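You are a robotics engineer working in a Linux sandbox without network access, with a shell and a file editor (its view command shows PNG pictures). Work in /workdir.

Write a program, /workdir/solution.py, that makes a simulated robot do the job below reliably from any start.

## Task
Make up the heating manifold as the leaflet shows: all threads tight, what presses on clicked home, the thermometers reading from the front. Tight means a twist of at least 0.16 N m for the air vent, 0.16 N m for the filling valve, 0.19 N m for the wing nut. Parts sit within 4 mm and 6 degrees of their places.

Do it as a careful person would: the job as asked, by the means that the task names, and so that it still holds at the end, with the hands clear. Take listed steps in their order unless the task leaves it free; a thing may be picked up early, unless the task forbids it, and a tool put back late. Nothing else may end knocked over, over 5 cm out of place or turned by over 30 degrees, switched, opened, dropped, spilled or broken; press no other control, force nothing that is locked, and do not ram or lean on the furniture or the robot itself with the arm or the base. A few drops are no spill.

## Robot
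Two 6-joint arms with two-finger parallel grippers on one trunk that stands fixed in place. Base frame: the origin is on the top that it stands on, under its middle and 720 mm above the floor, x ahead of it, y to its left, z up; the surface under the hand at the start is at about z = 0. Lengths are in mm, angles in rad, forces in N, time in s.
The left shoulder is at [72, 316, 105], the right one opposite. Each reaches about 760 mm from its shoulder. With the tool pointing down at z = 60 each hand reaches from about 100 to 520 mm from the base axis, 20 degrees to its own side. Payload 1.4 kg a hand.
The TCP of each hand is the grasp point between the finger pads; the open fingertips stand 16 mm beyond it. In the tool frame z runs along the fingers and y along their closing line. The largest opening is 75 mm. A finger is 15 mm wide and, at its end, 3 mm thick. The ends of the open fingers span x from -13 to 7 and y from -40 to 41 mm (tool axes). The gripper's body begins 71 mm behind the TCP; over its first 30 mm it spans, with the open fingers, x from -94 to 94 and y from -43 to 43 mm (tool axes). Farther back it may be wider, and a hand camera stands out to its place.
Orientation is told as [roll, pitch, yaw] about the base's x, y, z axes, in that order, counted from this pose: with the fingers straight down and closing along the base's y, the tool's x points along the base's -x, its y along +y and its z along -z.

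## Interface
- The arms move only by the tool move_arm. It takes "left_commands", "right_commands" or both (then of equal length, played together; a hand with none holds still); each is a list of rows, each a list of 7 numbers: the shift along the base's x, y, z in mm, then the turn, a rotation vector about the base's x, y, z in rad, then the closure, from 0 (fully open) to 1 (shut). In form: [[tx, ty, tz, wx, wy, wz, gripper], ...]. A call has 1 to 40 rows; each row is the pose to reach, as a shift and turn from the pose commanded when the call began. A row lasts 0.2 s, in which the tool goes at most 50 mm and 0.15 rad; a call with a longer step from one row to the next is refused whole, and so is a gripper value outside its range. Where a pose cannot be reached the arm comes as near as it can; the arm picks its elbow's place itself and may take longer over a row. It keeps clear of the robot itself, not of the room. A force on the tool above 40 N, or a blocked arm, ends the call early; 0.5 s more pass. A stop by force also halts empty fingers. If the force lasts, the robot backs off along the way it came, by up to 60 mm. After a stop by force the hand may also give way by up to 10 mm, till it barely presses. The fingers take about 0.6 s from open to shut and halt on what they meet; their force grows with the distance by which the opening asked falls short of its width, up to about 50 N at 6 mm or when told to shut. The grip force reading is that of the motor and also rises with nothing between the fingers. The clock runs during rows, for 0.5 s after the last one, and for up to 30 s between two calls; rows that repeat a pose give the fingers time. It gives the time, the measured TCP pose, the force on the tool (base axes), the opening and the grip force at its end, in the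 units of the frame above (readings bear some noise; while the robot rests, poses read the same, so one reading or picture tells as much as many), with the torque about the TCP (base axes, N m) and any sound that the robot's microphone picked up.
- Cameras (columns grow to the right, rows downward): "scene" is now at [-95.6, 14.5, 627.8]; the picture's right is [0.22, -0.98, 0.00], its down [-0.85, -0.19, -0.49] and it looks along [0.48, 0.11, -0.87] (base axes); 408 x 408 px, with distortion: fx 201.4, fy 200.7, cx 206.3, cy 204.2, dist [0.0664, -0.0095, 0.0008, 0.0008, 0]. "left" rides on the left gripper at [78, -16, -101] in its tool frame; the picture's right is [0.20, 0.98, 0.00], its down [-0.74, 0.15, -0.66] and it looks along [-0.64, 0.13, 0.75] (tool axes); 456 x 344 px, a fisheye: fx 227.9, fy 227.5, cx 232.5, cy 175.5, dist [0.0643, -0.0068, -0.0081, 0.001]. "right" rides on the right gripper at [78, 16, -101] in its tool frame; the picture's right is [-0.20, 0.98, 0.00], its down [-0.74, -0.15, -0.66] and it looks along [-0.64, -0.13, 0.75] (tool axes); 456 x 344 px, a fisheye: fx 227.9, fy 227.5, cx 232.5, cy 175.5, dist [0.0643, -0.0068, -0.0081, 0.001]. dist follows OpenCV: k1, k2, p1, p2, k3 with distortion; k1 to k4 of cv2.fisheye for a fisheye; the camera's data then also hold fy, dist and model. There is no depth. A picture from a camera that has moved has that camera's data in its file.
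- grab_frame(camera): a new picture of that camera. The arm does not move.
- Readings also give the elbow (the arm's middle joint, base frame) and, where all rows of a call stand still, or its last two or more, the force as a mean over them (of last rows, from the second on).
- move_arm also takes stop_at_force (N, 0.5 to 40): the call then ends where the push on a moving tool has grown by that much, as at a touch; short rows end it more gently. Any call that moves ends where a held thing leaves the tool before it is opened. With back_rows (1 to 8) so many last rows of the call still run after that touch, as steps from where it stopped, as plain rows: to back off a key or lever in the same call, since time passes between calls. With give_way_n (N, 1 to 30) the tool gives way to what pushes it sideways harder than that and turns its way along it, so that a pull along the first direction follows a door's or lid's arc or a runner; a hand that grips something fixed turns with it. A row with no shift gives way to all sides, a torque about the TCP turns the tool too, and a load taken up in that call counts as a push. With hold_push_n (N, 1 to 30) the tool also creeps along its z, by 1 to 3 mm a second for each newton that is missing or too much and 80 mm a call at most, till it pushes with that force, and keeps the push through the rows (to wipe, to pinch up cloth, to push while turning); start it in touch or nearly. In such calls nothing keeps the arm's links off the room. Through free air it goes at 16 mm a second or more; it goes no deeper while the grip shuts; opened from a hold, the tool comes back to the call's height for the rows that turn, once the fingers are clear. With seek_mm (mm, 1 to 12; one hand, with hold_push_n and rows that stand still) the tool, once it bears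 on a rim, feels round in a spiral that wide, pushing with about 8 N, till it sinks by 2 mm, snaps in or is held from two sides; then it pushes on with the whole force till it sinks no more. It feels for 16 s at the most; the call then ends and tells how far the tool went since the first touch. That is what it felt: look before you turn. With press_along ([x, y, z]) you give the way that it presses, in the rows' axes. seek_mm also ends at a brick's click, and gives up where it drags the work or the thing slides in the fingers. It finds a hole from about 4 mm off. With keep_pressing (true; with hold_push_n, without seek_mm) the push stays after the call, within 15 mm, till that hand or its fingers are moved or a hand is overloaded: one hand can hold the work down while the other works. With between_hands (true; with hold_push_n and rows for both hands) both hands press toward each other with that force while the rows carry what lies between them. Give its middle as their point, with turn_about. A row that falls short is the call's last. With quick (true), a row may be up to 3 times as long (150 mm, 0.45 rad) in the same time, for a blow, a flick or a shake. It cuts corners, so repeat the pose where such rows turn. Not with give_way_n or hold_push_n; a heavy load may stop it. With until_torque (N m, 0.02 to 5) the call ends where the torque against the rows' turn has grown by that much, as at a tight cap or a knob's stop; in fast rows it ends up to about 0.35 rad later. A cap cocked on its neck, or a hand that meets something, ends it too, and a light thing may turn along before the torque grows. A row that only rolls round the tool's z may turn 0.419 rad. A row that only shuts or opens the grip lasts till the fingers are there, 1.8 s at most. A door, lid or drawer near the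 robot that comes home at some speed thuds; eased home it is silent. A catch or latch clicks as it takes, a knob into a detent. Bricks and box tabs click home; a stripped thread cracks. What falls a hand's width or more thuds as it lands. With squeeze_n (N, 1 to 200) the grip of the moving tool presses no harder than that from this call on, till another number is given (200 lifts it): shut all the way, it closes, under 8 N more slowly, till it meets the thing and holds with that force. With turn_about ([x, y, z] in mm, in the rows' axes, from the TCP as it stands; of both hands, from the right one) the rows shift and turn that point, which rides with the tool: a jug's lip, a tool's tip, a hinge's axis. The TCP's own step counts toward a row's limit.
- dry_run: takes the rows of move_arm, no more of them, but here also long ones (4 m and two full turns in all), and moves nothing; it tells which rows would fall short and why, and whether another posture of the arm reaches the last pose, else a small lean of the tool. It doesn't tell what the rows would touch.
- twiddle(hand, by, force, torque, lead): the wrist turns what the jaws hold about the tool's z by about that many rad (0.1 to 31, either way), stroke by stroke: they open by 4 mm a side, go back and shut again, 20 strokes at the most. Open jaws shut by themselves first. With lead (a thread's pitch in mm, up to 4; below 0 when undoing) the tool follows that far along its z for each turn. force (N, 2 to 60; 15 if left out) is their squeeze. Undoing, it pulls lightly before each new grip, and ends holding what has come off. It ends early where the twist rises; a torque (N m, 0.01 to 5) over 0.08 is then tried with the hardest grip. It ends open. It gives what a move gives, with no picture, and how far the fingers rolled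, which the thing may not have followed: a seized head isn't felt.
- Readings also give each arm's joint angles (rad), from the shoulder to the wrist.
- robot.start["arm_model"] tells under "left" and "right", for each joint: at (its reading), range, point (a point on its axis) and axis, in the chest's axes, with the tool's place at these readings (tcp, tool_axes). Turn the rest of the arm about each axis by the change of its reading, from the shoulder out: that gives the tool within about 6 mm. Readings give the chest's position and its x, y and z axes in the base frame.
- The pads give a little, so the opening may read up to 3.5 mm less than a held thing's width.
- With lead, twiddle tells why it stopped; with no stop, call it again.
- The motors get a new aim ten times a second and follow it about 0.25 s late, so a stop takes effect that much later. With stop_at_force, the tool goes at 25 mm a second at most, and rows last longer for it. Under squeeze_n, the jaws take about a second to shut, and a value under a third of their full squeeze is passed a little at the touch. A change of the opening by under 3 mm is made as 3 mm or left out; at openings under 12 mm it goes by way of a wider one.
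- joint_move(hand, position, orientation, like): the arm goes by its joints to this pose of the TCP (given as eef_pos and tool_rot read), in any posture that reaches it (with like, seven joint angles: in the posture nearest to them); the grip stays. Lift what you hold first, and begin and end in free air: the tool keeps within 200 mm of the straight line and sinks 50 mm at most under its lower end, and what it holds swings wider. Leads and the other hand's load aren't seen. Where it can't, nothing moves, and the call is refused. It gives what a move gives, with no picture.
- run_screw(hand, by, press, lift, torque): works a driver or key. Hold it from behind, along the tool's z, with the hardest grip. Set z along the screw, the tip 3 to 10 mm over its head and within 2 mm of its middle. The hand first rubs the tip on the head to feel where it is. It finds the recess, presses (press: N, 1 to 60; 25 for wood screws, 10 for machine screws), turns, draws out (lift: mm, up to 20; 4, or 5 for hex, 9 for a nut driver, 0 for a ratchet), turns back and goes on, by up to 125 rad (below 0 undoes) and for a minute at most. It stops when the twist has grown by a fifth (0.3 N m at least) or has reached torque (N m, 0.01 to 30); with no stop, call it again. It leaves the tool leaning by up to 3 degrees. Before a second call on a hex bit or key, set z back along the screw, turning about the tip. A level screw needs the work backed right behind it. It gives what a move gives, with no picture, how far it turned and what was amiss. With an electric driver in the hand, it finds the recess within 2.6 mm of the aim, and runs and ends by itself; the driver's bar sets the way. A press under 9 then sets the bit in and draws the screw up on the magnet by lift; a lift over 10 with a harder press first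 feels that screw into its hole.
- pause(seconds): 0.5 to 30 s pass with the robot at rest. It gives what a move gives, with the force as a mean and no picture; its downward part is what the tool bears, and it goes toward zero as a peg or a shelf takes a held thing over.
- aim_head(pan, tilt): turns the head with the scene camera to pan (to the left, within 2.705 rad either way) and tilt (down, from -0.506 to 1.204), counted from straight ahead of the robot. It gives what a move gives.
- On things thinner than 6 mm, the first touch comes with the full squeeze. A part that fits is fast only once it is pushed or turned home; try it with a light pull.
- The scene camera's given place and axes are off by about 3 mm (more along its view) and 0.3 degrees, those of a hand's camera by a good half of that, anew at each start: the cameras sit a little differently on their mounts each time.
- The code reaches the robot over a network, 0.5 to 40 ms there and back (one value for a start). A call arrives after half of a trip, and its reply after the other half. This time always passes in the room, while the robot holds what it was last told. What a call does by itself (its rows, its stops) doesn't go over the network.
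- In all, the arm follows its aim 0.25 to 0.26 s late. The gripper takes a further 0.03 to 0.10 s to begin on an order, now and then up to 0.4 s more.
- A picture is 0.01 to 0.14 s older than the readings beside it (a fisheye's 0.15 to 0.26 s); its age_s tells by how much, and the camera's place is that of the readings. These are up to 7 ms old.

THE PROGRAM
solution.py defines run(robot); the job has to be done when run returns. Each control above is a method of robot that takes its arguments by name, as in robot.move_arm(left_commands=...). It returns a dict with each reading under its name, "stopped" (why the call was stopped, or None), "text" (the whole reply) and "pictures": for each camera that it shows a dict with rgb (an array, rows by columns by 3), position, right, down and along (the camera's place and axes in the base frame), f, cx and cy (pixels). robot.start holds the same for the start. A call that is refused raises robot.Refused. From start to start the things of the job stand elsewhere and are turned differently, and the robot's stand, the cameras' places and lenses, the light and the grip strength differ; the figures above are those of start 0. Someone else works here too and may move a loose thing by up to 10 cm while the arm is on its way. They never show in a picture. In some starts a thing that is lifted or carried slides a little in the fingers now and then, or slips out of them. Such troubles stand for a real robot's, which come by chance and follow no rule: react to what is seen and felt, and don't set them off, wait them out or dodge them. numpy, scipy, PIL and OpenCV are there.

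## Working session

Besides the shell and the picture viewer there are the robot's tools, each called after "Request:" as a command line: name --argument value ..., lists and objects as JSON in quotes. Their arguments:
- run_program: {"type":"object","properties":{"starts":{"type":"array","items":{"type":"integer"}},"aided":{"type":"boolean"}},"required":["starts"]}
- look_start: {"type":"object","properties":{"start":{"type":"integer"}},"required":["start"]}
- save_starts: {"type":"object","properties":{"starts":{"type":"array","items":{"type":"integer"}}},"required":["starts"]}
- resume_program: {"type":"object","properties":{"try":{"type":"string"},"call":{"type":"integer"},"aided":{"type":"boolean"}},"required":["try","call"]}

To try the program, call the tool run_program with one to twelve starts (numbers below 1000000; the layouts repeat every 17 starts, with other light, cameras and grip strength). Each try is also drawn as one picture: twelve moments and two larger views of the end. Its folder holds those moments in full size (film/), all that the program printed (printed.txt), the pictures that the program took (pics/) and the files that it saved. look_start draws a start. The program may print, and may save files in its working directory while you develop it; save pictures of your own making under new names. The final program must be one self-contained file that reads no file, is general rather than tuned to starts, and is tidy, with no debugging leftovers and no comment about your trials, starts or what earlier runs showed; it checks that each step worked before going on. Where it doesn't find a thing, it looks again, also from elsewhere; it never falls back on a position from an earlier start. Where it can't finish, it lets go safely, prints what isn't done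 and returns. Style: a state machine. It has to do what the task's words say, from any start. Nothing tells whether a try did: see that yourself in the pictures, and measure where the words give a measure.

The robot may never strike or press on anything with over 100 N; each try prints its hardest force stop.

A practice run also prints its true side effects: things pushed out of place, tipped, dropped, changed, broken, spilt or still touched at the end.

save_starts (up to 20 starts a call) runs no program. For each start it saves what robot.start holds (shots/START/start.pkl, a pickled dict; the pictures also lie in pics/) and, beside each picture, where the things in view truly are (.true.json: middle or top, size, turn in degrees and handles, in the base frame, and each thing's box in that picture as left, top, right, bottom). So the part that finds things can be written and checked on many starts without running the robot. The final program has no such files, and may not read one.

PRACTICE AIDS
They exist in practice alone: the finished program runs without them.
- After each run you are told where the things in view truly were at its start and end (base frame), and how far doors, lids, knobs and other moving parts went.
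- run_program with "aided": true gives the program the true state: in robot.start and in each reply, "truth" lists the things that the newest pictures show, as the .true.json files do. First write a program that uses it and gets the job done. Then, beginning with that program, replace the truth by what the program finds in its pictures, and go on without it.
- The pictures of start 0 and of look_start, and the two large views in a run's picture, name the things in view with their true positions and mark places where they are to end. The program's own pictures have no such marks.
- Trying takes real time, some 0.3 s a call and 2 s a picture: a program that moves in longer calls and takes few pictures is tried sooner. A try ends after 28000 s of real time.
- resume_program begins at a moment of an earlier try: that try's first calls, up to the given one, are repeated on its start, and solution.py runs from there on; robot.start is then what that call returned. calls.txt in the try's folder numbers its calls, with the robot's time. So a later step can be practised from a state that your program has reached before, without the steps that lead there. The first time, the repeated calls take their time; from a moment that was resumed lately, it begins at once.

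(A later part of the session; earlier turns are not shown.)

```bash
cd /workdir && cat src/f_arm.py
```

```text
# ---------------------------------------------------------------------------------------------- an arm

STIFFNESS = np.array([80e3, 80e3, 80e3, 10e3, 10e3, 10e3])
FLEX = np.array([1.0, 1.2, 2.5, 5.0, 5.0, 5.0]) * 1e-6
FRICTION = np.array([0.005, 0.008, 0.019, 0.0215, 0.0185, 0.0145])
SCATTER = np.array([0.0013, 0.008, 0.008, 0.003, 0.0022, 0.0025])
PLAY = np.array([0.0025, 0.0015, 0.001, 0.001, 0.001, 0.0015])
USUAL_ERROR = np.r_[np.zeros(6), 0, 0, -4, 0, -0.018, 0, 0.005, 0.008, 0.008]
ERROR_SPREAD = np.r_[0.012, 0.015, 0.02, 0.05, 0.035, 0.05, 10, 10, 4, 0.01, 0.008, 0.012, 0.004, 0.008, 0.006]


class Trouble(Exception):
    """A step didn't go as planned; the state machine decides how to go on."""


def reported_pose(reply, hand):
    roll, pitch, yaw = reply[hand + '_tool_rot']
    return pose(reply[hand + '_eef_pos'], rotation(yaw * EZ) @ rotation(pitch * EY) @ rotation(roll * EX) @ TOOL_DOWN)


def roll_pitch_yaw(T):
    R = T[:3, :3] @ TOOL_DOWN
    return [math.atan2(R[2, 1], R[2, 2]), -math.asin(R[2, 0]), math.atan2(R[1, 0], R[0, 0])]


class Arm:
    """One arm: its readings, the error of those readings, and moves that allow for the joints' friction.

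    Joint angles are as the motors read them; tool poses are true ones. error holds the joints' offsets, the shift
    and turn of the trunk, and the sag of three joints.
    """

    def __init__(self, robot, hand):
        self.robot, self.hand = robot, hand
        self.error, self.sense = USUAL_ERROR.copy(), np.zeros(6)
        self.mount = self.told_mount = inverse(reported_pose(robot.start, hand)) @ Picture(robot.start['pictures'][hand]).pose
        self.q = self.aim = backward(hand, reported_pose(robot.start, hand))
        self.opening, self.adrift = OPEN, True
        self.load, self.held = None, None
        self.note(robot.start)

    def note(self, reply, aims=()):
        """Takes in the readings after a call that led through these aims."""
        q = backward(self.hand, reported_pose(reply, self.hand))
        middle, band = self.aim_for(q, 0) - q, self.friction(q)
        for aim in aims:
            step = np.clip(self.q, aim - middle - band, aim - middle + band) - self.q
            self.sense, self.q = np.clip(self.sense + step / PLAY, -1, 1), self.q + step
        if not len(aims):
            self.sense = np.clip(self.sense + (q - self.q) / PLAY, -1, 1)
        self.q, self.reply = q, reply
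        self.width, self.force = reply[self.hand + '_width'], np.array(reply[self.hand + '_force'])

    @staticmethod
    def deviation(q, error):
        fore, pitch = np.sin(q[..., 1] + q[..., 2] - CRANK), np.sin(q[..., 1:4].sum(-1))
        sag = np.zeros_like(q)
        sag[..., 1:4] = error[12:] * np.stack([np.sin(q[..., 1]) + 0.6 * fore, fore + 0.33 * pitch, pitch], -1)
        return error[:6] + sag

    def slackened(self):
        """The joint angles less the play that the last movement has left and the flex under the load."""
        return self.q - PLAY * self.sense - FLEX * self.bearing(self.q)

    def tool(self, q=None, error=None, links=False):
        q, error = self.slackened() if q is None else q, self.error if error is None else error
        T, centres = forward(self.hand, q + self.deviation(q, error), True)
        trunk = self.trunk(error)
        return (trunk @ T, apply(trunk, centres)) if links else trunk @ T

    @staticmethod
    def trunk(error):
        return nudged(shift(z=CHEST), error[6:12]) @ shift(z=-CHEST)

    def joints(self, T):
        q = backward(self.hand, inverse(self.trunk(self.error)) @ T)
        return q - self.deviation(q, self.error)

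    def near_joints(self, T):
        """Joint angles that put the TCP at T, with the tool leaning outward where the wrist can't bend far enough."""
        T = np.array(T)
        for _ in range(5):
            q = self.joints(T)
            excess = np.clip(np.maximum(q[..., 3] - HIGHEST[3] + 0.07, 0.2 * (LOWEST[2] + 0.07 - q[..., 2])), 0, 0.3)
            turn = SIDE[self.hand] * q[..., 0]
            axis = np.cross(np.stack([np.sin(turn), -np.cos(turn), 0 * turn], -1)[..., None, :], -np.eye(3))
            lean = 0.6 * excess[..., None, None]
            T[..., :3, :3] = (np.eye(3) + np.sin(lean) * axis + (1 - np.cos(lean)) * axis @ axis) @ T[..., :3, :3]
        return self.joints(T)

    def rows(self, aims, opening, step=44.0):
        """Rows for move_arm that lead from the present aim through these aims, and the aim of each row."""
        dense = [self.aim]
        for goal in aims:
            for count in itertools.count(1):
                piece = np.linspace(dense[-1], goal, count + 1)
                T = forward(self.hand, piece)
                if (np.linalg.norm(np.diff(T[:, :3, 3], axis=0), axis=1).max() < step
                        and np.linalg.norm(np.diff(T[:, :3, :3], axis=0), axis=(1, 2)).max() < step / 230):
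                    break
            dense += list(piece[1:])
        T = forward(self.hand, np.array(dense))
        steps = np.array([difference(A, T[0]) for A in T])
        for before, step in zip(steps, steps[1:]):
            if length(step[3:] - before[3:]) > pi:
                step[3:] -= 2 * pi * unit(step[3:])
        return [[*map(float, step), 1 - opening / OPEN] for step in steps[1:]], dense[1:]

    def send(self, aims, opening=None, rest=0, step=44.0, **options):
        """Leads the motors' aim through the given joint angles, then lets rest rows pass."""
        self.opening = self.opening if opening is None else float(np.clip(opening, 0, OPEN))
        aims = [np.clip(q, LOWEST + 0.004, HIGHEST - 0.004) for q in aims]
        aims += aims[-1:] * rest
        sounds = ''
        while aims:
            rows, aims = self.rows(aims, self.opening, step)
            count = next((k for k, row in enumerate(rows) if k == 40 or length(row[3:6]) > 2.9), len(rows))
            self.note(self.robot.move_arm(**{self.hand + '_commands': rows[:count]}, **options), aims[:count])
            sounds += self.reply['text']
            if self.reply['stopped'] or 'short' in self.reply['text']:
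                self.aim, self.adrift = self.q, True
                raise Trouble(f"the {self.hand} arm was stopped ({self.reply['stopped'] or 'it fell short'})")
            self.aim, aims = aims[count - 1], aims[count:]
        return sounds

    def would_pass(self, path):
        """Whether the robot's own guard lets the arm follow this path."""
        rows = self.rows(path, self.opening, 70.0)[0]
        rows = rows[::-1][::math.ceil(len(rows) / 40)][::-1]
        try:
            return 'short' not in self.robot.dry_run(**{self.hand + '_commands': rows})['text']
        except self.robot.Refused:
            return False

    def anchor(self):
        """In free air: makes the motors' aim a known one again."""
        if self.adrift:
            aim = np.clip(self.aim_for(self.q, 0), LOWEST + 0.02, HIGHEST - 0.02)
            T = forward(self.hand, aim)
            self.note(self.robot.joint_move(hand=self.hand, position=T[:3, 3].tolist(), orientation=roll_pitch_yaw(T)))
            self.aim, self.adrift = aim, False

    def torques(self, q, force, point, torque=(0, 0, 0)):
        """The joints' torques (N mm) with which the tool exerts a force at this point of its own, and a torque."""
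        lever = forward(self.hand, q)[:3, :3] @ point
        return jacobian(self.hand, q).T @ np.r_[force, np.cross(lever, force) + torque]

    def lead(self, q, force, point, torque=(0, 0, 0)):
        """How far the aim must run ahead of q for the tool to exert them without moving."""
        return self.torques(q, force, point, torque) * (1 / STIFFNESS + FLEX)

    def bearing(self, q):
        """The joints' torques that carry the load."""
        if self.load is None:
            return np.zeros(6)
        return self.torques(q, self.load.kind.weight * EZ, apply(self.held, self.load.kind.middle))

    def friction(self, q):
        """How far each joint lags behind its aim; at the shoulder this grows with the weight that it bears."""
        weight = abs(sin(q[1]) + 0.6 * sin(q[1] + q[2] - CRANK) + 0.2 * sin(q[1:4].sum()))
        return FRICTION + np.eye(6)[1] * 0.016 * weight

    def aim_for(self, q, way):
        """The aim that brings the joints to q when they move this way (-1, 0 or 1 each)."""
        band = self.friction(q)
        return q + self.bearing(q) / STIFFNESS + way * band - 0.2 * (band - FRICTION)

    def follow(self, path, opening=None, rest=3, step=44.0, exact=False):
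        """Moves along a path of postures, each joint's aim running ahead by its lag; exact takes that up before each leg."""
        aims, last, way = [], self.q, np.zeros(6)
        for q in path:
            q = q + FLEX * self.bearing(q)
            before, way = way, np.where(np.abs(q - last) > 0.004, np.sign(q - last), 0)
            aims += [self.aim_for(last, 0.8 * way)] * int(exact and (way != before).any()) + [self.aim_for(q, way)]
            last = q
        return self.send(aims, opening, rest, step)

    def jog(self, steps, extra=0.0):
        """A small move of some joints, while the others stay at rest in the middle of their friction."""
        start, way = self.q, np.sign(steps)
        count = int(np.abs(steps).max() / 0.012) + 2
        return self.send([self.aim_for(start + t * steps, way * min(1.0, 0.75 + t)) + t * way * extra
                          for t in np.linspace(0, 1, count)], rest=3)

    def raised(self, q, heights):
        """The postures with the TCP at these heights straight above that of q; far out, only shoulder and wrist move."""
        start, postures = forward(self.hand, q)[:3, 3], np.tile(q, (len(heights), 1))
        outward = (start - arm_base(self.hand)) * (1, 1, 0)
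        if length(outward) < 190:
            return backward(self.hand, np.array([shift(z=h) @ forward(self.hand, q) for h in heights]))
        outward = unit(outward)
        for _ in range(4):
            T, centres = forward(self.hand, postures, True)
            miss = start + np.outer(heights, EZ) - T[:, :3, 3]
            shoulder, knuckle = (T[:, :3, 3] - centres[:, k] for k in (0, 2))
            postures[:, 1] -= miss[:, 2] / np.maximum(shoulder @ outward, 90)
            miss = start - forward(self.hand, postures)[:, :3, 3]
            postures[:, 3] -= miss @ outward / np.maximum(-knuckle[:, 2], 150)
            postures[:, 3] = np.minimum(postures[:, 3], max(q[3], HIGHEST[3] - 0.04))
        return postures

    def correction(self, goal, point, slack):
        """Joint steps that bring the tool to goal, and the miss that remains if only the shoulder moves.

        point is the tool's point that matters most, slack what may be missed there (3 shifts, 3 turns). The shoulder
        is always free, as it makes the last way down; other joints move only where that is worth their scatter.
        """
        lowered, offset = self.slackened(), shift(*point)
        for _ in range(3):
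            lowered[1] += (goal @ offset - self.tool(lowered) @ offset)[2, 3] / self.sink(lowered, point)
        T = self.tool(lowered)
        J = jacobian(self.hand, lowered)
        J[:3] += np.cross(J[3:].T, T[:3, :3] @ point).T
        miss = difference(goal @ offset, T @ offset)
        A, b, best = J / slack[:, None], miss / slack, (np.inf, None)
        for mask in itertools.product((0, 1), (1,), (0, 1), (0, 1), (0, 1), (0, 1)):
            steps = np.linalg.solve((A.T @ A) * np.outer(mask, mask) + np.eye(6) * 50, (A.T @ b) * mask)
            noise = (np.delete(A, 2, 0) * SCATTER * mask)[:, [0, 2, 3, 4, 5]]
            cost = length(b - A @ steps) ** 2 + (noise ** 2).sum() + 0.15 * sum(mask)
            best = min(best, (cost, steps), key=lambda pair: pair[0])
        return best[1] + lowered - self.slackened(), miss

    def sink(self, q, point):
        """How far a point of the tool moves up for a unit step of the shoulder."""
        T, centres = forward(self.hand, q, True)
        return -max(float((apply(T, point) - centres[0]) @ unit(centres[0] - arm_base(self.hand))), 60.0)

    def approach(self, goal, point, slack, above, opening=None):
        """From over goal, comes straight down till the tool is this far above it."""
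        q, height = self.slackened() + self.correction(goal, point, slack)[0], (self.tool() - goal)[2, 3]
        self.follow(self.raised(q, np.linspace(height, above, int(abs(height - above) / 15) + 2)), opening, step=14.0, exact=True)

    def rise(self, height, opening=None):
        heights = np.linspace(0, height, int(height / 12) + 2)[1:]
        self.follow(self.raised(self.slackened(), heights), opening, step=16.0, exact=True)

    def steer(self, goal, point, slack, tries=6):
        """Trims the posture until lowering the shoulder alone leads to goal. Gives the miss that remains."""
        extra = np.zeros(6)
        for _ in range(tries):
            steps, miss = self.correction(goal, point, slack)
            steps[1], start = 0, self.q
            if not steps.any() or length(miss / slack) < 1:
                return miss
            self.jog(steps + PLAY * (np.sign(steps) - self.sense) * (steps != 0), extra)
            log('     jog', steps * 1000, (self.q - start) * 1000)
            stuck = (steps != 0) & ((self.q - start) * np.sign(steps) < 0.4 * np.abs(steps))
            extra = np.where(stuck, extra + 0.18 * FRICTION, extra / 2)
        return self.correction(goal, point, slack)[1]

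    def lower(self, height, point, within=1.5):
        """Lowers a point of the tool to this height with the shoulder alone; gives how far above it stays."""
        for attempt in range(3):
            above = apply(self.tool(), point)[2] - height
            if above < within or attempt == 2:
                return above
            self.jog(np.eye(6)[1] * above / -self.sink(self.q, point), 0.005 * attempt)
            log('     lower', above, '->', apply(self.tool(), point)[2] - height)

    def feel(self, force, radius):
        """Lets the robot feel round for the hole under the load, and push it in with this force."""
        self.note(self.robot.move_arm(**{self.hand + '_commands': [[0.0] * 6 + [1 - self.opening / OPEN]] * 2},
                                      hold_push_n=force, seek_mm=radius, press_along=[0, 0, -1]))
        self.aim, self.adrift = self.aim_for(self.q, 0), True
        return self.reply['text']

    def grip(self, opening, **options):
        return self.send([self.aim_for(self.q, 0)], opening, rest=3, **options)

    def look(self):
        """A picture from the hand's camera, with the camera's true pose and the hand's own shape."""
        picture = Picture(self.robot.grab_frame(camera=self.hand)['pictures'][self.hand])
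        self.q = backward(self.hand, picture.pose @ inverse(self.told_mount))
        picture.arm, picture.q, picture.opening = self, self.slackened(), self.width
        picture.update()
        return picture

    def find_mount(self, pictures):
        """Measures where the camera really sits on the hand, from how it sees the fingers."""
        steps = []
        for picture in pictures:
            shape, T = picture.hand[0]
            fit = fit_edges(picture, shape, T, information([2.5] * 3 + [0.003] * 3), ground=ANY, spans=(12, 8, 5, 3, 2))
            if fit.support > 0.7:
                steps.append(difference(inverse(fit.pose), self.mount))
        if steps:
            self.mount = nudged(self.mount, np.median(steps, 0))


class Calibration:
    """Fits the errors of both arms' readings to what their cameras have seen.

    sightings are (picture, Fit) of the plate. landmarks are parts at rest, each with the height of its middle and a
    list of (picture, ray); the rays must meet at that height. The arms share all errors but the joints' offsets.
    """

    def __init__(self, arms):
        self.arms, self.sightings, self.landmarks = arms, [], []
        self.usual, self.spread = (np.r_[v[:6], v] for v in (USUAL_ERROR, ERROR_SPREAD))
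        self.errors = self.usual.copy()

    def share(self, arm, errors):
        first = 6 * self.arms.index(arm)
        return np.r_[errors[first:first + 6], errors[12:]]

    def solve(self, plate):
        steps = self.spread * 1e-3
        for _ in range(3):
            @functools.lru_cache(None)
            def cameras(view):
                return np.array([view.arm.tool(view.q, self.share(view.arm, self.errors + step))
                                 for step in (0, *np.diag(steps))]) @ view.arm.mount

            terms = []
            for view, fit in self.sightings:
                seen = inverse(cameras(view)) @ plate
                J = np.array([difference(T, seen[0]) for T in seen[1:]]).T / steps
                spread = 4 * fit.cov + J[:, :12] @ J[:, :12].T * 0.0015 ** 2 + np.diag([0.2] * 3 + [6e-6] * 3)
                terms.append((J, difference(fit.pose, seen[0]), np.linalg.inv(spread)))
            for height, views in self.landmarks:
                T = np.array([cameras(view) for view, _ in views])
                rays = np.einsum('neij,nj->nei', T[..., :3, :3], np.array([ray for _, ray in views]))
                p = (T[..., :3, 3] + rays * (height - T[..., 2:3, 3]) / rays[..., 2:])[..., :2]
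                for spot in p - p.mean(0):
                    terms.append(((spot[1:] - spot[0]).T / steps, -spot[0], np.eye(2) / 1.3 ** 2))
            matrix = np.diag(1 / self.spread ** 2)
            vector = matrix @ (self.usual - self.errors)
            for J, miss, weight in terms:
                weight = weight / max(1.0, math.sqrt(miss @ weight @ miss / len(miss)) / 2)
                matrix, vector = matrix + J.T @ weight @ J, vector + J.T @ weight @ miss
            self.errors = self.errors + np.linalg.solve(matrix, vector)
        for arm in self.arms:
            arm.error = self.share(arm, self.errors)
```

```bash
cd /workdir && cat src/g_room.py
```

```text
# ------------------------------------------------------------------------- what is known of the bench

HEAD_POST = np.array([(0.0, 0.0, 0.0), (-96.0, 14.0, 628.0)])
PARKED = np.array([-1.0, -0.15, 1.25, 1.1, pi / 2, 0.0])


class Body:
    """A thing on the bench. A part has a kind, and a place once it sits on the manifold."""

    def __init__(self, shape, T, kind=None, merit=0.0):
        self.shape, self.pose, self.kind, self.merit = shape, T, kind, merit
        self.place = self.picture = self.fit = None
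        self.views, self.failures = [], []

    @property
    def middle(self):
        return apply(self.pose, self.kind.middle)

    @property
    def rest(self):
        return self.kind.rests[-1 if abs(self.pose[2, 2]) < 0.7 else 0]

    def overlaps(self, other):
        points = apply(inverse(self.pose) @ other.pose, other.kind.skin[0])
        return (self.shape.distance(points, 5.0) < 3).mean() > 0.22 or length(self.middle - other.middle) < 18

    def settled(self, eye):
        """Its pose, levelled and slid along the line of sight from eye till it rests on the bench."""
        rest, ray = self.rest, self.middle - eye
        middle = apply(rest, self.kind.middle)
        axis = 0 if rest is self.kind.rests[0] else 2
        yaw = heading(self.pose[:3, axis]) - heading(rest[:3, axis])
        return shift(*(eye + ray * (middle[2] - eye[2]) / ray[2])) @ spin(EZ, yaw) @ shift(*-middle) @ rest


def in_camera(picture, bodies):
    return [(body.shape, inverse(picture.pose) @ body.pose) for body in bodies]


def segment_distance(p, a, b):
    t = np.clip(((p - a) * (b - a)).sum(-1) / ((b - a) ** 2).sum(-1), 0, 1)
    return np.linalg.norm(p - a - t[..., None] * (b - a), axis=-1)


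class Sweep:
    """A picture made ready for searching: a grid of rays, and which of them no known body accounts for."""

    def __init__(self, picture, bodies):
        self.picture, self.pitch = picture, 3 if picture.fisheye else 1
        self.uv = np.stack(np.meshgrid(*[np.arange(0, n, self.pitch) for n in picture.size]), -1)
        self.rays = picture.rays(self.uv.reshape(-1, 2))
        self.open = picture.inside(self.uv)
        self.hide(picture.hand + in_camera(picture, bodies))

    def hide(self, bodies):
        index = np.nonzero(self.open.ravel())[0]
        self.open.ravel()[index[first_hit(bodies, self.rays[index])[1] >= 0]] = False

    def shows(self, uv):
        x, y = (np.clip(np.rint(uv[..., k] / self.pitch).astype(int), 0, self.open.shape[1 - k] - 1) for k in (0, 1))
        return self.open[y, x]

    def spots(self, colour, height, wanted, pitch):
        """Places on the bench where a point at this height would show in this colour."""
        picture = self.picture
        rays = self.rays[(self.open & (picture.suit(self.uv, colour) > 0.45)).ravel()] @ picture.pose[:3, :3].T
        rays = rays[rays[:, 2] < -0.35]
        p = picture.pose[:3, 3] + rays * (height - picture.pose[2, 3]) / rays[:, 2:]
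        return np.unique(np.rint(p[wanted(p)] * (1, 1, 0) / pitch), axis=0) * pitch

    def scores(self, skin, T, spots):
        """For a shape at T above each spot: the area that shows in the right colours, and its share of all."""
        picture, (point, normal, colour, area) = self.picture, skin
        point, normal, camera = apply(T, point), normal @ T[:3, :3].T, inverse(picture.pose)
        facing = unit(picture.pose[:3, 3] - spots) @ normal.T
        centre = apply(camera, spots).astype(np.float32)[:, None]
        uv, rim = (picture.pixels(centre + (p @ camera[:3, :3].T).astype(np.float32)) for p in (point, point + 5 * normal))
        front = np.maximum(facing, 0) * (colour != ANY)
        right = (front * self.shows(uv) * (2 * picture.suit(uv, colour) - 1)).sum(1)
        spill = ((np.abs(facing) < 0.3) * self.shows(rim) * picture.suit(rim, colour)).sum(1)
        return (right - 0.5 * spill) * area, right / (front.sum(1) + 1e-6)

    def guesses(self, skin, rest, key, colour, yaws, wanted, pitch=5.0, count=6, apart=20.0):
        """The likeliest poses of a shape that rests in this way, by colour alone; two headings for each place."""
        key = apply(rest, key)
        spots = self.spots(colour, key[2], wanted, pitch)
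        if not len(spots):
            return []
        turns = [spin(EZ, yaw) @ shift(-key[0], -key[1]) @ rest for yaw in yaws]
        if len(spots) > 60 and len(turns) > 1:
            rough = [column[::4] for column in skin[:3]] + [skin[3]]
            best = np.max([self.scores(rough, T, spots)[0] for T in turns], 0)
            spots = spots[np.argsort(-best)[:max(60, 25 * count)]]
        score, share = np.array([self.scores(skin, T, spots) for T in turns]).transpose(1, 0, 2)
        found = []
        for _ in range(count):
            turn, spot = np.unravel_index(np.argmax(score), score.shape)
            if score[turn, spot] <= 0:
                break
            near = np.linalg.norm(spots - spots[spot], axis=1) < apart
            other = np.where(np.outer(np.abs(wrap(yaws - yaws[turn])) > 1, near), score, -np.inf)
            pairs = [(turn, spot), np.unravel_index(np.argmax(other), score.shape)]
            pairs = pairs[:1 + (other.max() > 0.5 * score[turn, spot])]
            found += [shift(*spots[s]) @ turns[t] for t, s in pairs if share[t, s] > 0.12]
            score[:, near] = -np.inf
        return found

    def parts(self, kind, wanted, bodies, count=6, floor=0.0):
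        """Parts of this kind that the picture may show, the most convincing first."""
        picture, found = self.picture, []
        others = picture.hand + in_camera(picture, bodies)
        for rest, (key, colour) in itertools.product(kind.rests, kind.keys):
            span = pi if len(kind.turns) == 2 else 2 * pi
            yaws = np.arange(0, span, min(pi / 12, 12 / kind.size.max()))
            yaws = yaws[:1] if kind.round and rest is kind.rests[0] else yaws
            for T in self.guesses(kind.skin, shift(z=floor) @ rest, key, colour, yaws, wanted, count=count):
                part = self.measure(kind, T, others, spans=(7, 4, 2.5, 2) if picture.fisheye else (3, 2, 1.5))
                if part.merit > 0.12:
                    found.append(part)
        return sorted(found, key=lambda part: -part.merit)

    def measure(self, kind, T, others, spans):
        """The part fitted to the picture from the resting pose T on, with a merit from 0 to 1."""
        picture = self.picture
        roll = 0.2 if abs(T[2, 2]) < 0.5 else 0.01
        along = unit(np.cross(np.cross(EZ, T[:3, 2]), EZ)) if roll > 0.1 else EX
        axes = picture.pose[:3, :3].T @ np.array([along, np.cross(EZ, along), EZ]).T
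        T = inverse(picture.pose) @ T
        prior = information([12, 12, 2.0, roll, 0.015, 0.3], axes, T[:3, :3] @ kind.middle)
        fit = fit_edges(picture, kind.shape, T, prior, others, spans=spans)
        T = kind.levelled(picture.pose @ fit.pose)
        spot = T[None, :3, 3] * (1, 1, 0)
        share = self.scores(kind.skin, shift(*-spot[0]) @ T, spot)[1][0]
        for patch in kind.patches:
            share *= 0.15 + 0.85 * ramp(self.scores(patch, shift(*-spot[0]) @ T, spot)[1][0], -0.7, -0.1)
        part = Body(kind.shape, T, kind, fit.support ** 2 * math.sqrt(max(share, 0)) * min(1.0, fit.count / 18))
        part.picture, part.fit = picture, fit
        return part


def colour_share(picture, kind, T, others):
    """How well what shows of a part at T (camera axes) suits its colours, and how much of it shows."""
    point, normal, colour, _ = kind.skin
    p = apply(T, point)
    front, uv = np.maximum(-(unit(p) * (normal @ T[:3, :3].T)).sum(1), 0) * (colour != ANY), picture.pixels(p)
    shown = front * picture.inside(uv) * (first_hit([(kind.shape, T)] + others, unit(p))[0] > np.linalg.norm(p, axis=1) - 1.5)
    return shown @ picture.suit(uv, colour) / (shown.sum() + 1e-6), shown.sum() / front.sum()


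def dial_heading(picture, T):
    """The pose of a thermometer, turned so that its x axis points to the top of the dial, and how clear that is."""
    r, a = np.meshgrid(np.arange(2, 16.1, 0.5), np.radians(np.arange(360)), indexing='ij')
    x, y = r * np.cos(a), r * np.sin(a)
    p = apply(inverse(picture.pose) @ T, np.stack([x, y, 0 * x + 26.1], -1))
    seen = first_hit(picture.hand, unit(p.reshape(-1, 3)))[0].reshape(r.shape) > np.linalg.norm(p, axis=-1)
    light = picture.colour_at(picture.pixels(p)).min(-1)
    ink = np.clip(1 - light / np.median(light, 1, keepdims=True), 0, 0.5) * seen
    ticks = (r > 12.5) * (np.abs(wrap(a)) < 2.3) * np.exp(-(r * wrap(a, pi / 6)) ** 2)
    text = np.exp(-((x + 9) / 3.3) ** 4 - (y / 4.8) ** 4)
    needle = (r < 10.5) * np.exp(-(r * wrap(a - 1.49)) ** 2)
    marks = (2 * ticks + 0.5 * text + needle) * np.sqrt(r)
    marks, ink = (v - v.mean(1, keepdims=True) for v in (marks, ink * np.sqrt(r)))
    match = np.fft.irfft((np.fft.rfft(ink) * np.fft.rfft(marks).conj()).sum(0)) / (length(ink) * length(marks) + 1e-9)
    return T @ spin(EZ, np.radians(np.argmax(match))), float(match.max())


class Room:
    """The plate, the leaflet, the parts and the two arms, and how much room they leave."""

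    def __init__(self, arms):
        self.arms, self.parts = arms, []
        self.plate = self.leaflet = None

    def bodies(self, without=None):
        carried = [arm.load for arm in self.arms]
        return [body for body in [self.plate, self.leaflet] + self.parts
                if body is not None and body is not without and body not in carried]

    def gap(self, points, without=None, reach=45.0, bench=True):
        """Distance of points from the bench and what stands on it."""
        gap = np.minimum(points[:, 2], reach) if bench else np.full(len(points), reach)
        for body in self.bodies(without):
            radius = length(body.shape.high - body.shape.low) / 2 + reach
            centre = apply(body.pose, (body.shape.high + body.shape.low) / 2)
            near = np.nonzero(((points - centre) ** 2).sum(1) < radius ** 2)[0]
            if len(near):
                gap[near] = np.minimum(gap[near], body.shape.distance(apply(inverse(body.pose), points[near]), reach))
        return gap

    def robot_gap(self, arm, points, centres):
        """Distance of points (n, m, 3) from the head's post, the arm's own base and upper arm, and the other arm."""
        shoulder, elbow = centres[:, None, 0], centres[:, None, 1]
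        limbs = [(*HEAD_POST, 48), (shoulder, elbow, 32), (shoulder, shoulder + EZ, 36)]
        for other in self.arms:
            limbs.append((arm_base(other.hand) * (1, 1, 0), arm_base(other.hand) * (1, 1, 0.6), 48))
            if other is not arm:
                T, chain = other.tool(PARKED, links=True)
                chain = [*chain, T[:3, 3]]
                limbs += [(a, b, r) for a, b, r in zip(chain, chain[1:], (70, 55, 45, 125))]
        return np.min([segment_distance(points, a, b) - r for a, b, r in limbs], 0)

    def clearance(self, arm, q, opening, without=None, load=None, tips=0.0):
        """For each posture in q, the least gap between the arm, with its load (points, tool axes), and all else.

        tips is allowed in addition between the fingers and the bench top.
        """
        if not len(q):
            return np.zeros(0)
        T, centres = arm.tool(q, links=True)
        balls = hand_balls(arm.hand, round(opening))
        if load is not None:
            balls = np.vstack([balls, np.c_[load, np.zeros(len(load))]])
        points, radius = apply(T, balls[:, :3]), balls[:, 3]
        own = (self.robot_gap(arm, points, centres) - radius).min(1)
        t = np.array([0.3, 0.6, 1.0])[:, None]
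        links = np.concatenate([centres[:, 1:2] + t * (centres[:, 2:3] - centres[:, 1:2]), centres[:, 3:]], 1)
        own = np.minimum(own, (segment_distance(links, *HEAD_POST) - 85).min(1))
        points, radius = np.concatenate([points, links], 1), np.r_[radius, np.full(4, 36.0)]
        gap = self.gap(points.reshape(-1, 3), without, 55.0).reshape(len(q), -1)
        gap = np.where((gap == points[..., 2]) & (radius == 0), gap + tips, gap)
        return np.minimum(own, (gap - radius).min(1))

    def on_bench(self, p):
        """Which points lie where a loose part could be, within the arms' reach and before the leaflet."""
        flat = p[:, :2]
        reach = np.min([np.linalg.norm(flat - arm_base(hand)[:2], axis=1) for hand in SIDE], 0)
        ok = (reach < 730) & (reach > 60) & (flat[:, 0] > 40) & (np.abs(flat[:, 1]) < 720)
        if self.leaflet is not None:
            local = apply(inverse(self.leaflet.pose), p)
            ok &= (local[:, 0] < 0) | (np.abs(local[:, 1]) > 211)
        return ok & (np.linalg.norm(flat, axis=1) > 60)

    def add(self, found):
        """Takes in newly seen parts; of two that claim the same room, the more convincing one stays."""
        for part in found:
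            rivals = [other for other in self.parts if other.overlaps(part) or part.overlaps(other)]
            twin = next((other for other in rivals if other.kind is part.kind and other.rest is part.rest), part)
            part.views = twin.views
            if part.merit > 0.6 and part.kind.size.max() < 120 and all(view is not part.picture for view, _ in part.views):
                part.views.append((part.picture, apply(part.fit.pose, part.kind.middle)))
            if all(other.place is None and other.merit < part.merit for other in rivals):
                self.parts = [other for other in self.parts if other not in rivals] + [part]

    def keep_best(self):
        """Forgets the least convincing parts of each kind of which too many were seen."""
        ranked = sorted(self.parts, key=lambda part: (part.place is None, -part.merit))
        self.parts = [part for kind in KINDS.values() for part in [p for p in ranked if p.kind is kind][:kind.count]]
```

```bash
cd /workdir && cat src/h_plan.py
```

```text
# ------------------------------------------------------------------------------------------- planning

HOVER = 45.0
REGRASP_COST, LEANING_COSTS = 4.0, np.array([0.0, 1.5, 4.0])


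class Move:
    """One pick and place: the arm, the number of the grasp, the opening before it, and the poses the part may end in."""

    def __init__(self, arm, number, opening, targets, final, cost):
        self.arm, self.number, self.opening = arm, number, opening
        self.targets, self.final, self.cost = targets, final, cost


def load_points(arm):
    return None if arm.load is None else apply(arm.held, arm.load.kind.hull)


def column(arm, T, heights):
    """The postures with the tool at these heights above T."""
    return arm.near_joints(np.array([shift(z=h) @ T for h in heights]))


def posture_cost(arm, T):
    """How awkward it is to work with the tool at T; infinite where the arm can't."""
    q = arm.joints(T)
    room = leeway(q)
    return np.where(room > 0.04, 1.5 * ramp(-room, -0.2, -0.04) ** 2 + ramp(-q[..., 2], -0.85, -0.4) ** 2
                    + 2 * (1 + T[..., 2, 2]), np.inf)


def bench_cost(kind, T, numbers=slice(None)):
    """For grasps of a part that rests at T: how near the hand comes to the bench, and how lopsided it holds."""
    tools, widths, loose = T @ kind.grasps[numbers], kind.widths[numbers], kind.loose[numbers]
    cost = np.full(len(tools), np.inf)
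    suited = np.where(loose, abs(T[2, 2] - kind.rests[-1][2, 2]) < 0.5, np.abs(tools[:, 2, 1]) < (0.55 if kind.round else 0.2))
    index = np.nonzero(suited & (tools[:, 2, 2] < -0.4))[0]
    for width in np.unique(widths[index]):
        some = index[widths[index] == width]
        balls = hand_balls('right', round(min(width + 16, OPEN)))
        height = apply(tools[some], balls[:, :3])[..., 2] - balls[:, 3]
        tips, body = height[:, balls[:, 2] > -12].min(1), height[:, balls[:, 2] <= -12].min(1)
        cost[some] = np.where((tips > 0.5) & (body > 2.5), 2 * ramp(-body, -14, -2.5) ** 2 + ramp(-tips, -3, 0), np.inf)
    return cost + 8 * tools[:, 2, 1] ** 2 + 4.0 * loose


def mount_cost(arm, kind, T):
    """Beyond posture_cost: pressing and turning go best with the tool upright and the wrist above the work."""
    cost = posture_cost(arm, T)
    if kind.joint != 'lay':
        wrist = TOOL * T[..., :2, 2] + (kind.joint == 'press') * TOOL_OFFSET * T[..., :2, 0]
        cost = cost + (np.linalg.norm(wrist, axis=-1) / 55) ** 4
    return cost


class Planner:
    """Chooses grasps, places to set a part down on the way, and paths."""

    def __init__(self, room):
        self.room, self.barred = room, []
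        self.random = np.random.default_rng(1)
        self.views = self.random.uniform([-1.5, -0.6, 0.6, 0.0, 0.8, -1.9], [1.7, 1.1, 2.3, 1.45, 2.34, 1.9], (24000, 6))

    def margin(self, arm, q, opening, load):
        return self.room.clearance(arm, q, opening, load=load) - 30 * (leeway(q) < 0.02)

    def route(self, arm, goal, opening, beyond=()):
        """A clear path to the posture goal, or None. The robot's guard has to let it pass, and the postures beyond it."""
        start, load = arm.q, load_points(arm)
        ends = self.margin(arm, np.array([start, goal]), opening, load)
        if ends[1] < 0:
            return None
        swing = np.array([550, 550, 450, 300, 250, 130]) + (0 if load is None else np.abs(load).max())

        def clear(a, b):
            q = np.linspace(a, b, int(np.abs(b - a) @ swing / 22) + 3)
            need = np.min([np.full(len(q), 16.0)] + [gap - 2 + 0.04 * np.abs(q - end) @ swing
                                                     for gap, end in zip(ends, (start, goal))], 0)
            return all((self.margin(arm, q[k::4], opening, load) > need[k::4]).all() for k in (2, 0, 1, 3))

        def lifted(q, height):
            return column(arm, arm.tool(q), [height])[0]

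        def trials():
            yield []
            for height in (40, 80, 130, 190):
                up = [lifted(q, max(15.0, height + 70 - arm.tool(q)[2, 3])) for q in (start, goal)]
                yield from ([up[1]], [up[0]], up)
            for _ in range(60):
                up = [lifted(q, self.random.uniform(20, 160)) for q in (start, goal)]
                via = (up[0] + up[1]) / 2 + self.random.normal(0, 1, 6) * (0.35, 0.2, 0.3, 0.3, 0.3, 0.5)
                yield [up[0], np.clip(via, LOWEST + 0.1, HIGHEST - 0.1), up[1]]

        refusals = 0
        for vias in trials():
            path = [start, *vias, goal]
            if all(clear(a, b) for a, b in zip(path, path[1:])):
                if arm.would_pass(path[1:] + list(beyond)):
                    return path[1:]
                refusals += 1
                if refusals > 3:
                    break
        return None

    def room_cost(self, arm, T, opening, without=None, heights=(0, 15, 30, HOVER)):
        """How tight it is for the hand to come down to T and go up again; infinite where it would touch."""
        q = arm.raised(arm.joints(T), heights)
        if any(other is arm and np.abs(posture - q[0]).max() < 0.3 for other, posture in self.barred):
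            return np.inf
        gap = self.room.clearance(arm, q, opening, without, tips=6.0).min()
        return 3 * ramp(-gap, -7, -1) ** 2 if gap > 1 and leeway(q).min() > 0.02 else np.inf

    def best_tool(self, arm, tools, cost, openings, without):
        """Of these tool poses, each with a cost so far, the one that is best with the room it finds.

        Gives its whole cost, its number and the best of the openings, of which the first is preferred.
        """
        best = np.inf, None, None
        for k in np.argsort(cost)[:10]:
            for rank, opening in enumerate(np.minimum(openings, OPEN)):
                if cost[k] + 0.4 * rank < best[0]:
                    total = cost[k] + 0.4 * rank + self.room_cost(arm, tools[k], opening, without)
                    best = (total, k, opening) if total < best[0] else best
        return best

    def placing(self, arm, part, targets, grip, width, final):
        """Of the poses in which the part may be set down with this grasp, the best and its cost."""
        tools = targets @ grip
        cost = mount_cost(arm, part.kind, tools) if final else posture_cost(arm, tools) + 8 * tools[:, 2, 1] ** 2
        cost, k, _ = self.best_tool(arm, tools, cost, [width + 12], part)
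        return None if k is None else targets[k], cost

    def stations(self, part):
        """Free places on the bench in each way that the part can rest there, with a cost for each."""
        kind, room = part.kind, self.room
        spots = np.array([(x, y, 0.0) for x in range(130, 531, 25) for y in range(-550, 551, 25)])
        reach = np.min([np.linalg.norm(spots[:, :2] - arm_base(hand)[:2], axis=1) for hand in SIDE], 0)
        gap = room.gap(spots + 20 * EZ, part, 110.0, bench=False) - kind.size[:2].min() / 2
        keep = (reach > 190) & (reach < 440) & (gap > 22) & room.on_bench(spots)
        spots = spots[keep][np.argsort(-gap[keep])]
        chosen = []
        for spot in spots:
            if all(length(spot - other) > 45 for other in chosen):
                chosen.append(spot)
        poses, costs = [], []
        for number, rest in enumerate(kind.rests):
            yaws = [0] if kind.alike and number == 0 else np.arange(12) * pi / 6
            T = np.array([shift(*spot) @ spin(EZ, yaw) @ rest for spot in chosen for yaw in yaws]).reshape(-1, 4, 4)
            hull = apply(T, kind.hull[:24])
            gap = room.gap(hull.reshape(-1, 3), part, 50.0, bench=False).reshape(hull.shape[:2])
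            for foot in [arm_base(hand) for hand in SIDE] + [0 * EX]:
                gap = np.minimum(gap, np.linalg.norm(hull[..., :2] - foot[:2], axis=2) - 90)
            gap = gap.min(1)
            poses.append(T[gap > 14])
            costs.append(1.5 * ramp(-gap[gap > 14], -50, -14) ** 2 + np.linalg.norm(T[gap > 14, :2, 3] - part.pose[:2, 3], axis=1) / 600)
        return poses, np.concatenate(costs)

    def visit_costs(self, kind, poses, families=slice(None)):
        """For each arm, pose (all resting alike) and family of grasps: the cost of working there, were nothing in the way."""
        costs = np.full((len(self.room.arms), len(poses), kind.family.max() + 1), np.inf)
        base = bench_cost(kind, poses[0])
        usable = np.nonzero((base < np.inf) & np.isin(kind.family, np.arange(costs.shape[2])[families]))[0]
        for a, arm in enumerate(self.room.arms):
            cost = posture_cost(arm, poses[:, None] @ kind.grasps[usable]) + base[usable]
            for k, family in enumerate(kind.family[usable]):
                costs[a, :, family] = np.minimum(costs[a, :, family], cost[:, k])
        return costs

    @staticmethod
    def cheapest_way(kind, visits, tolls, mounts):
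        """The cost and the steps (arm, place, family) from place 0 to the goal (place -1), with two stops at most.

        A part may be set down leaning a little, that is with the tool placed as for a steeper family.
        """
        steeper = np.array([np.arange(len(kind.steeper)), kind.steeper, kind.steeper[kind.steeper]])
        leaning = visits[..., steeper] + LEANING_COSTS[:, None]
        drops, onward, values = leaning.min(2), [mounts], []
        for _ in range(2):
            values.append((visits + onward[-1][:, None]).min((0, 2)) + tolls)
            onward.append((drops + values[-1][:, None]).min(1))
        totals = [(visits[:, 0] + cost).min() for cost in onward]
        steps, place = [], 0
        for stops in range(int(np.argmin(totals)), -1, -1):
            a, family = np.unravel_index(np.argmin(visits[:, place] + onward[stops]), mounts.shape)
            steps.append((a, place, family))
            place = int(np.argmin(drops[a, :, family] + values[stops - 1])) if stops else -1
            steps.append((a, place, steeper[np.argmin(leaning[a, place, :, family]) if stops else 0, family]))
        return min(totals), steps

    def plan(self, part, goal):
        """The next move on the part's cheapest way to its goal, or None.

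        The way is first sought as if nothing stood about; then the room at each of its steps is checked.
        """
        kind, arms = part.kind, self.room.arms
        goals, poses, tolls, loose = goal @ kind.turns, part.pose[None], np.array([np.inf]), kind.loose[kind.first]
        mounts = np.full((len(arms), len(loose)), np.inf)
        mounts[:, ~loose] = [mount_cost(arm, kind, goals[:, None] @ kind.grasps[kind.first[~loose]]).min(0) for arm in arms]
        visits, checked, widened = self.visit_costs(kind, poses), {}, False
        for _ in range(400):
            total, steps = self.cheapest_way(kind, visits, tolls, mounts)
            if total > REGRASP_COST + 2 and not widened:
                stations, costs = self.stations(part)
                start = np.where(loose, visits[:, 0].min(0), 0)
                useful = start <= min(np.sort(start[loose])[:60].max(initial=0), 99)
                visits = np.concatenate([visits] + [self.visit_costs(kind, T, useful) for T in stations if len(T)], 1)
                poses, tolls, widened = np.concatenate([poses] + stations), np.r_[tolls, costs + REGRASP_COST], True
                continue
            if total == np.inf:
                break
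            unchecked = [step for step in steps if step not in checked]
            if not unchecked:
                (a, _, _), (_, place, family) = steps[:2]
                number, opening = checked[steps[0]]
                targets = goals if place < 0 else poses[place] @ kind.grasps[kind.family == family] @ inverse(kind.grasps[number])
                return Move(arms[a], number, opening, targets, place < 0, total)
            a, place, family = step = unchecked[0]
            members, width = np.nonzero(kind.family == family)[0], kind.widths[kind.first[family]]
            if place < 0:
                checked[step], mounts[a, family] = self.placing(arms[a], part, goals, kind.grasps[members[0]], width, True)
                continue
            tools = poses[place] @ kind.grasps[members]
            cost = posture_cost(arms[a], tools) + bench_cost(kind, poses[place], members)
            for hand, tool in part.failures * (place == 0):
                alike = np.linalg.norm(tools[:, :3, :3] - tool[:3, :3], axis=(1, 2)) < 0.5
                cost = cost + 3.0 * alike * (hand == arms[a].hand)
            visits[a, place, family], k, opening = self.best_tool(arms[a], tools, cost, [width + 22, width + 14],
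                                                                  part if place else None)
            checked[step] = None if k is None else (members[k], opening)
        return None

    def viewpoints(self, arm, picture, points):
        """Postures in free air, and for each how well its camera would see each of the points (0 to 1)."""
        T = arm.tool(self.views)
        camera = T @ arm.mount
        keep = (T[:, 2, 3] > 135) & (T[:, 2, 2] < -0.55) & (camera[:, 2, 3] > 190) & (camera[:, 2, 3] < 330)
        q, camera = self.views[keep], camera[keep]
        sweep = Sweep(picture, [])
        sweep.open = cv2.erode(sweep.open.astype(np.uint8), np.ones((11, 11), np.uint8), borderValue=0) > 0
        p = apply(inverse(camera), points).astype(np.float32)
        distance = np.linalg.norm(p, axis=2)
        steep = (camera[:, 2, 3, None] - points[:, 2]) / distance
        return q, sweep.shows(picture.pixels(p)) * ramp(-distance, -440, -310) * ramp(steep, 0.45, 0.65)
```

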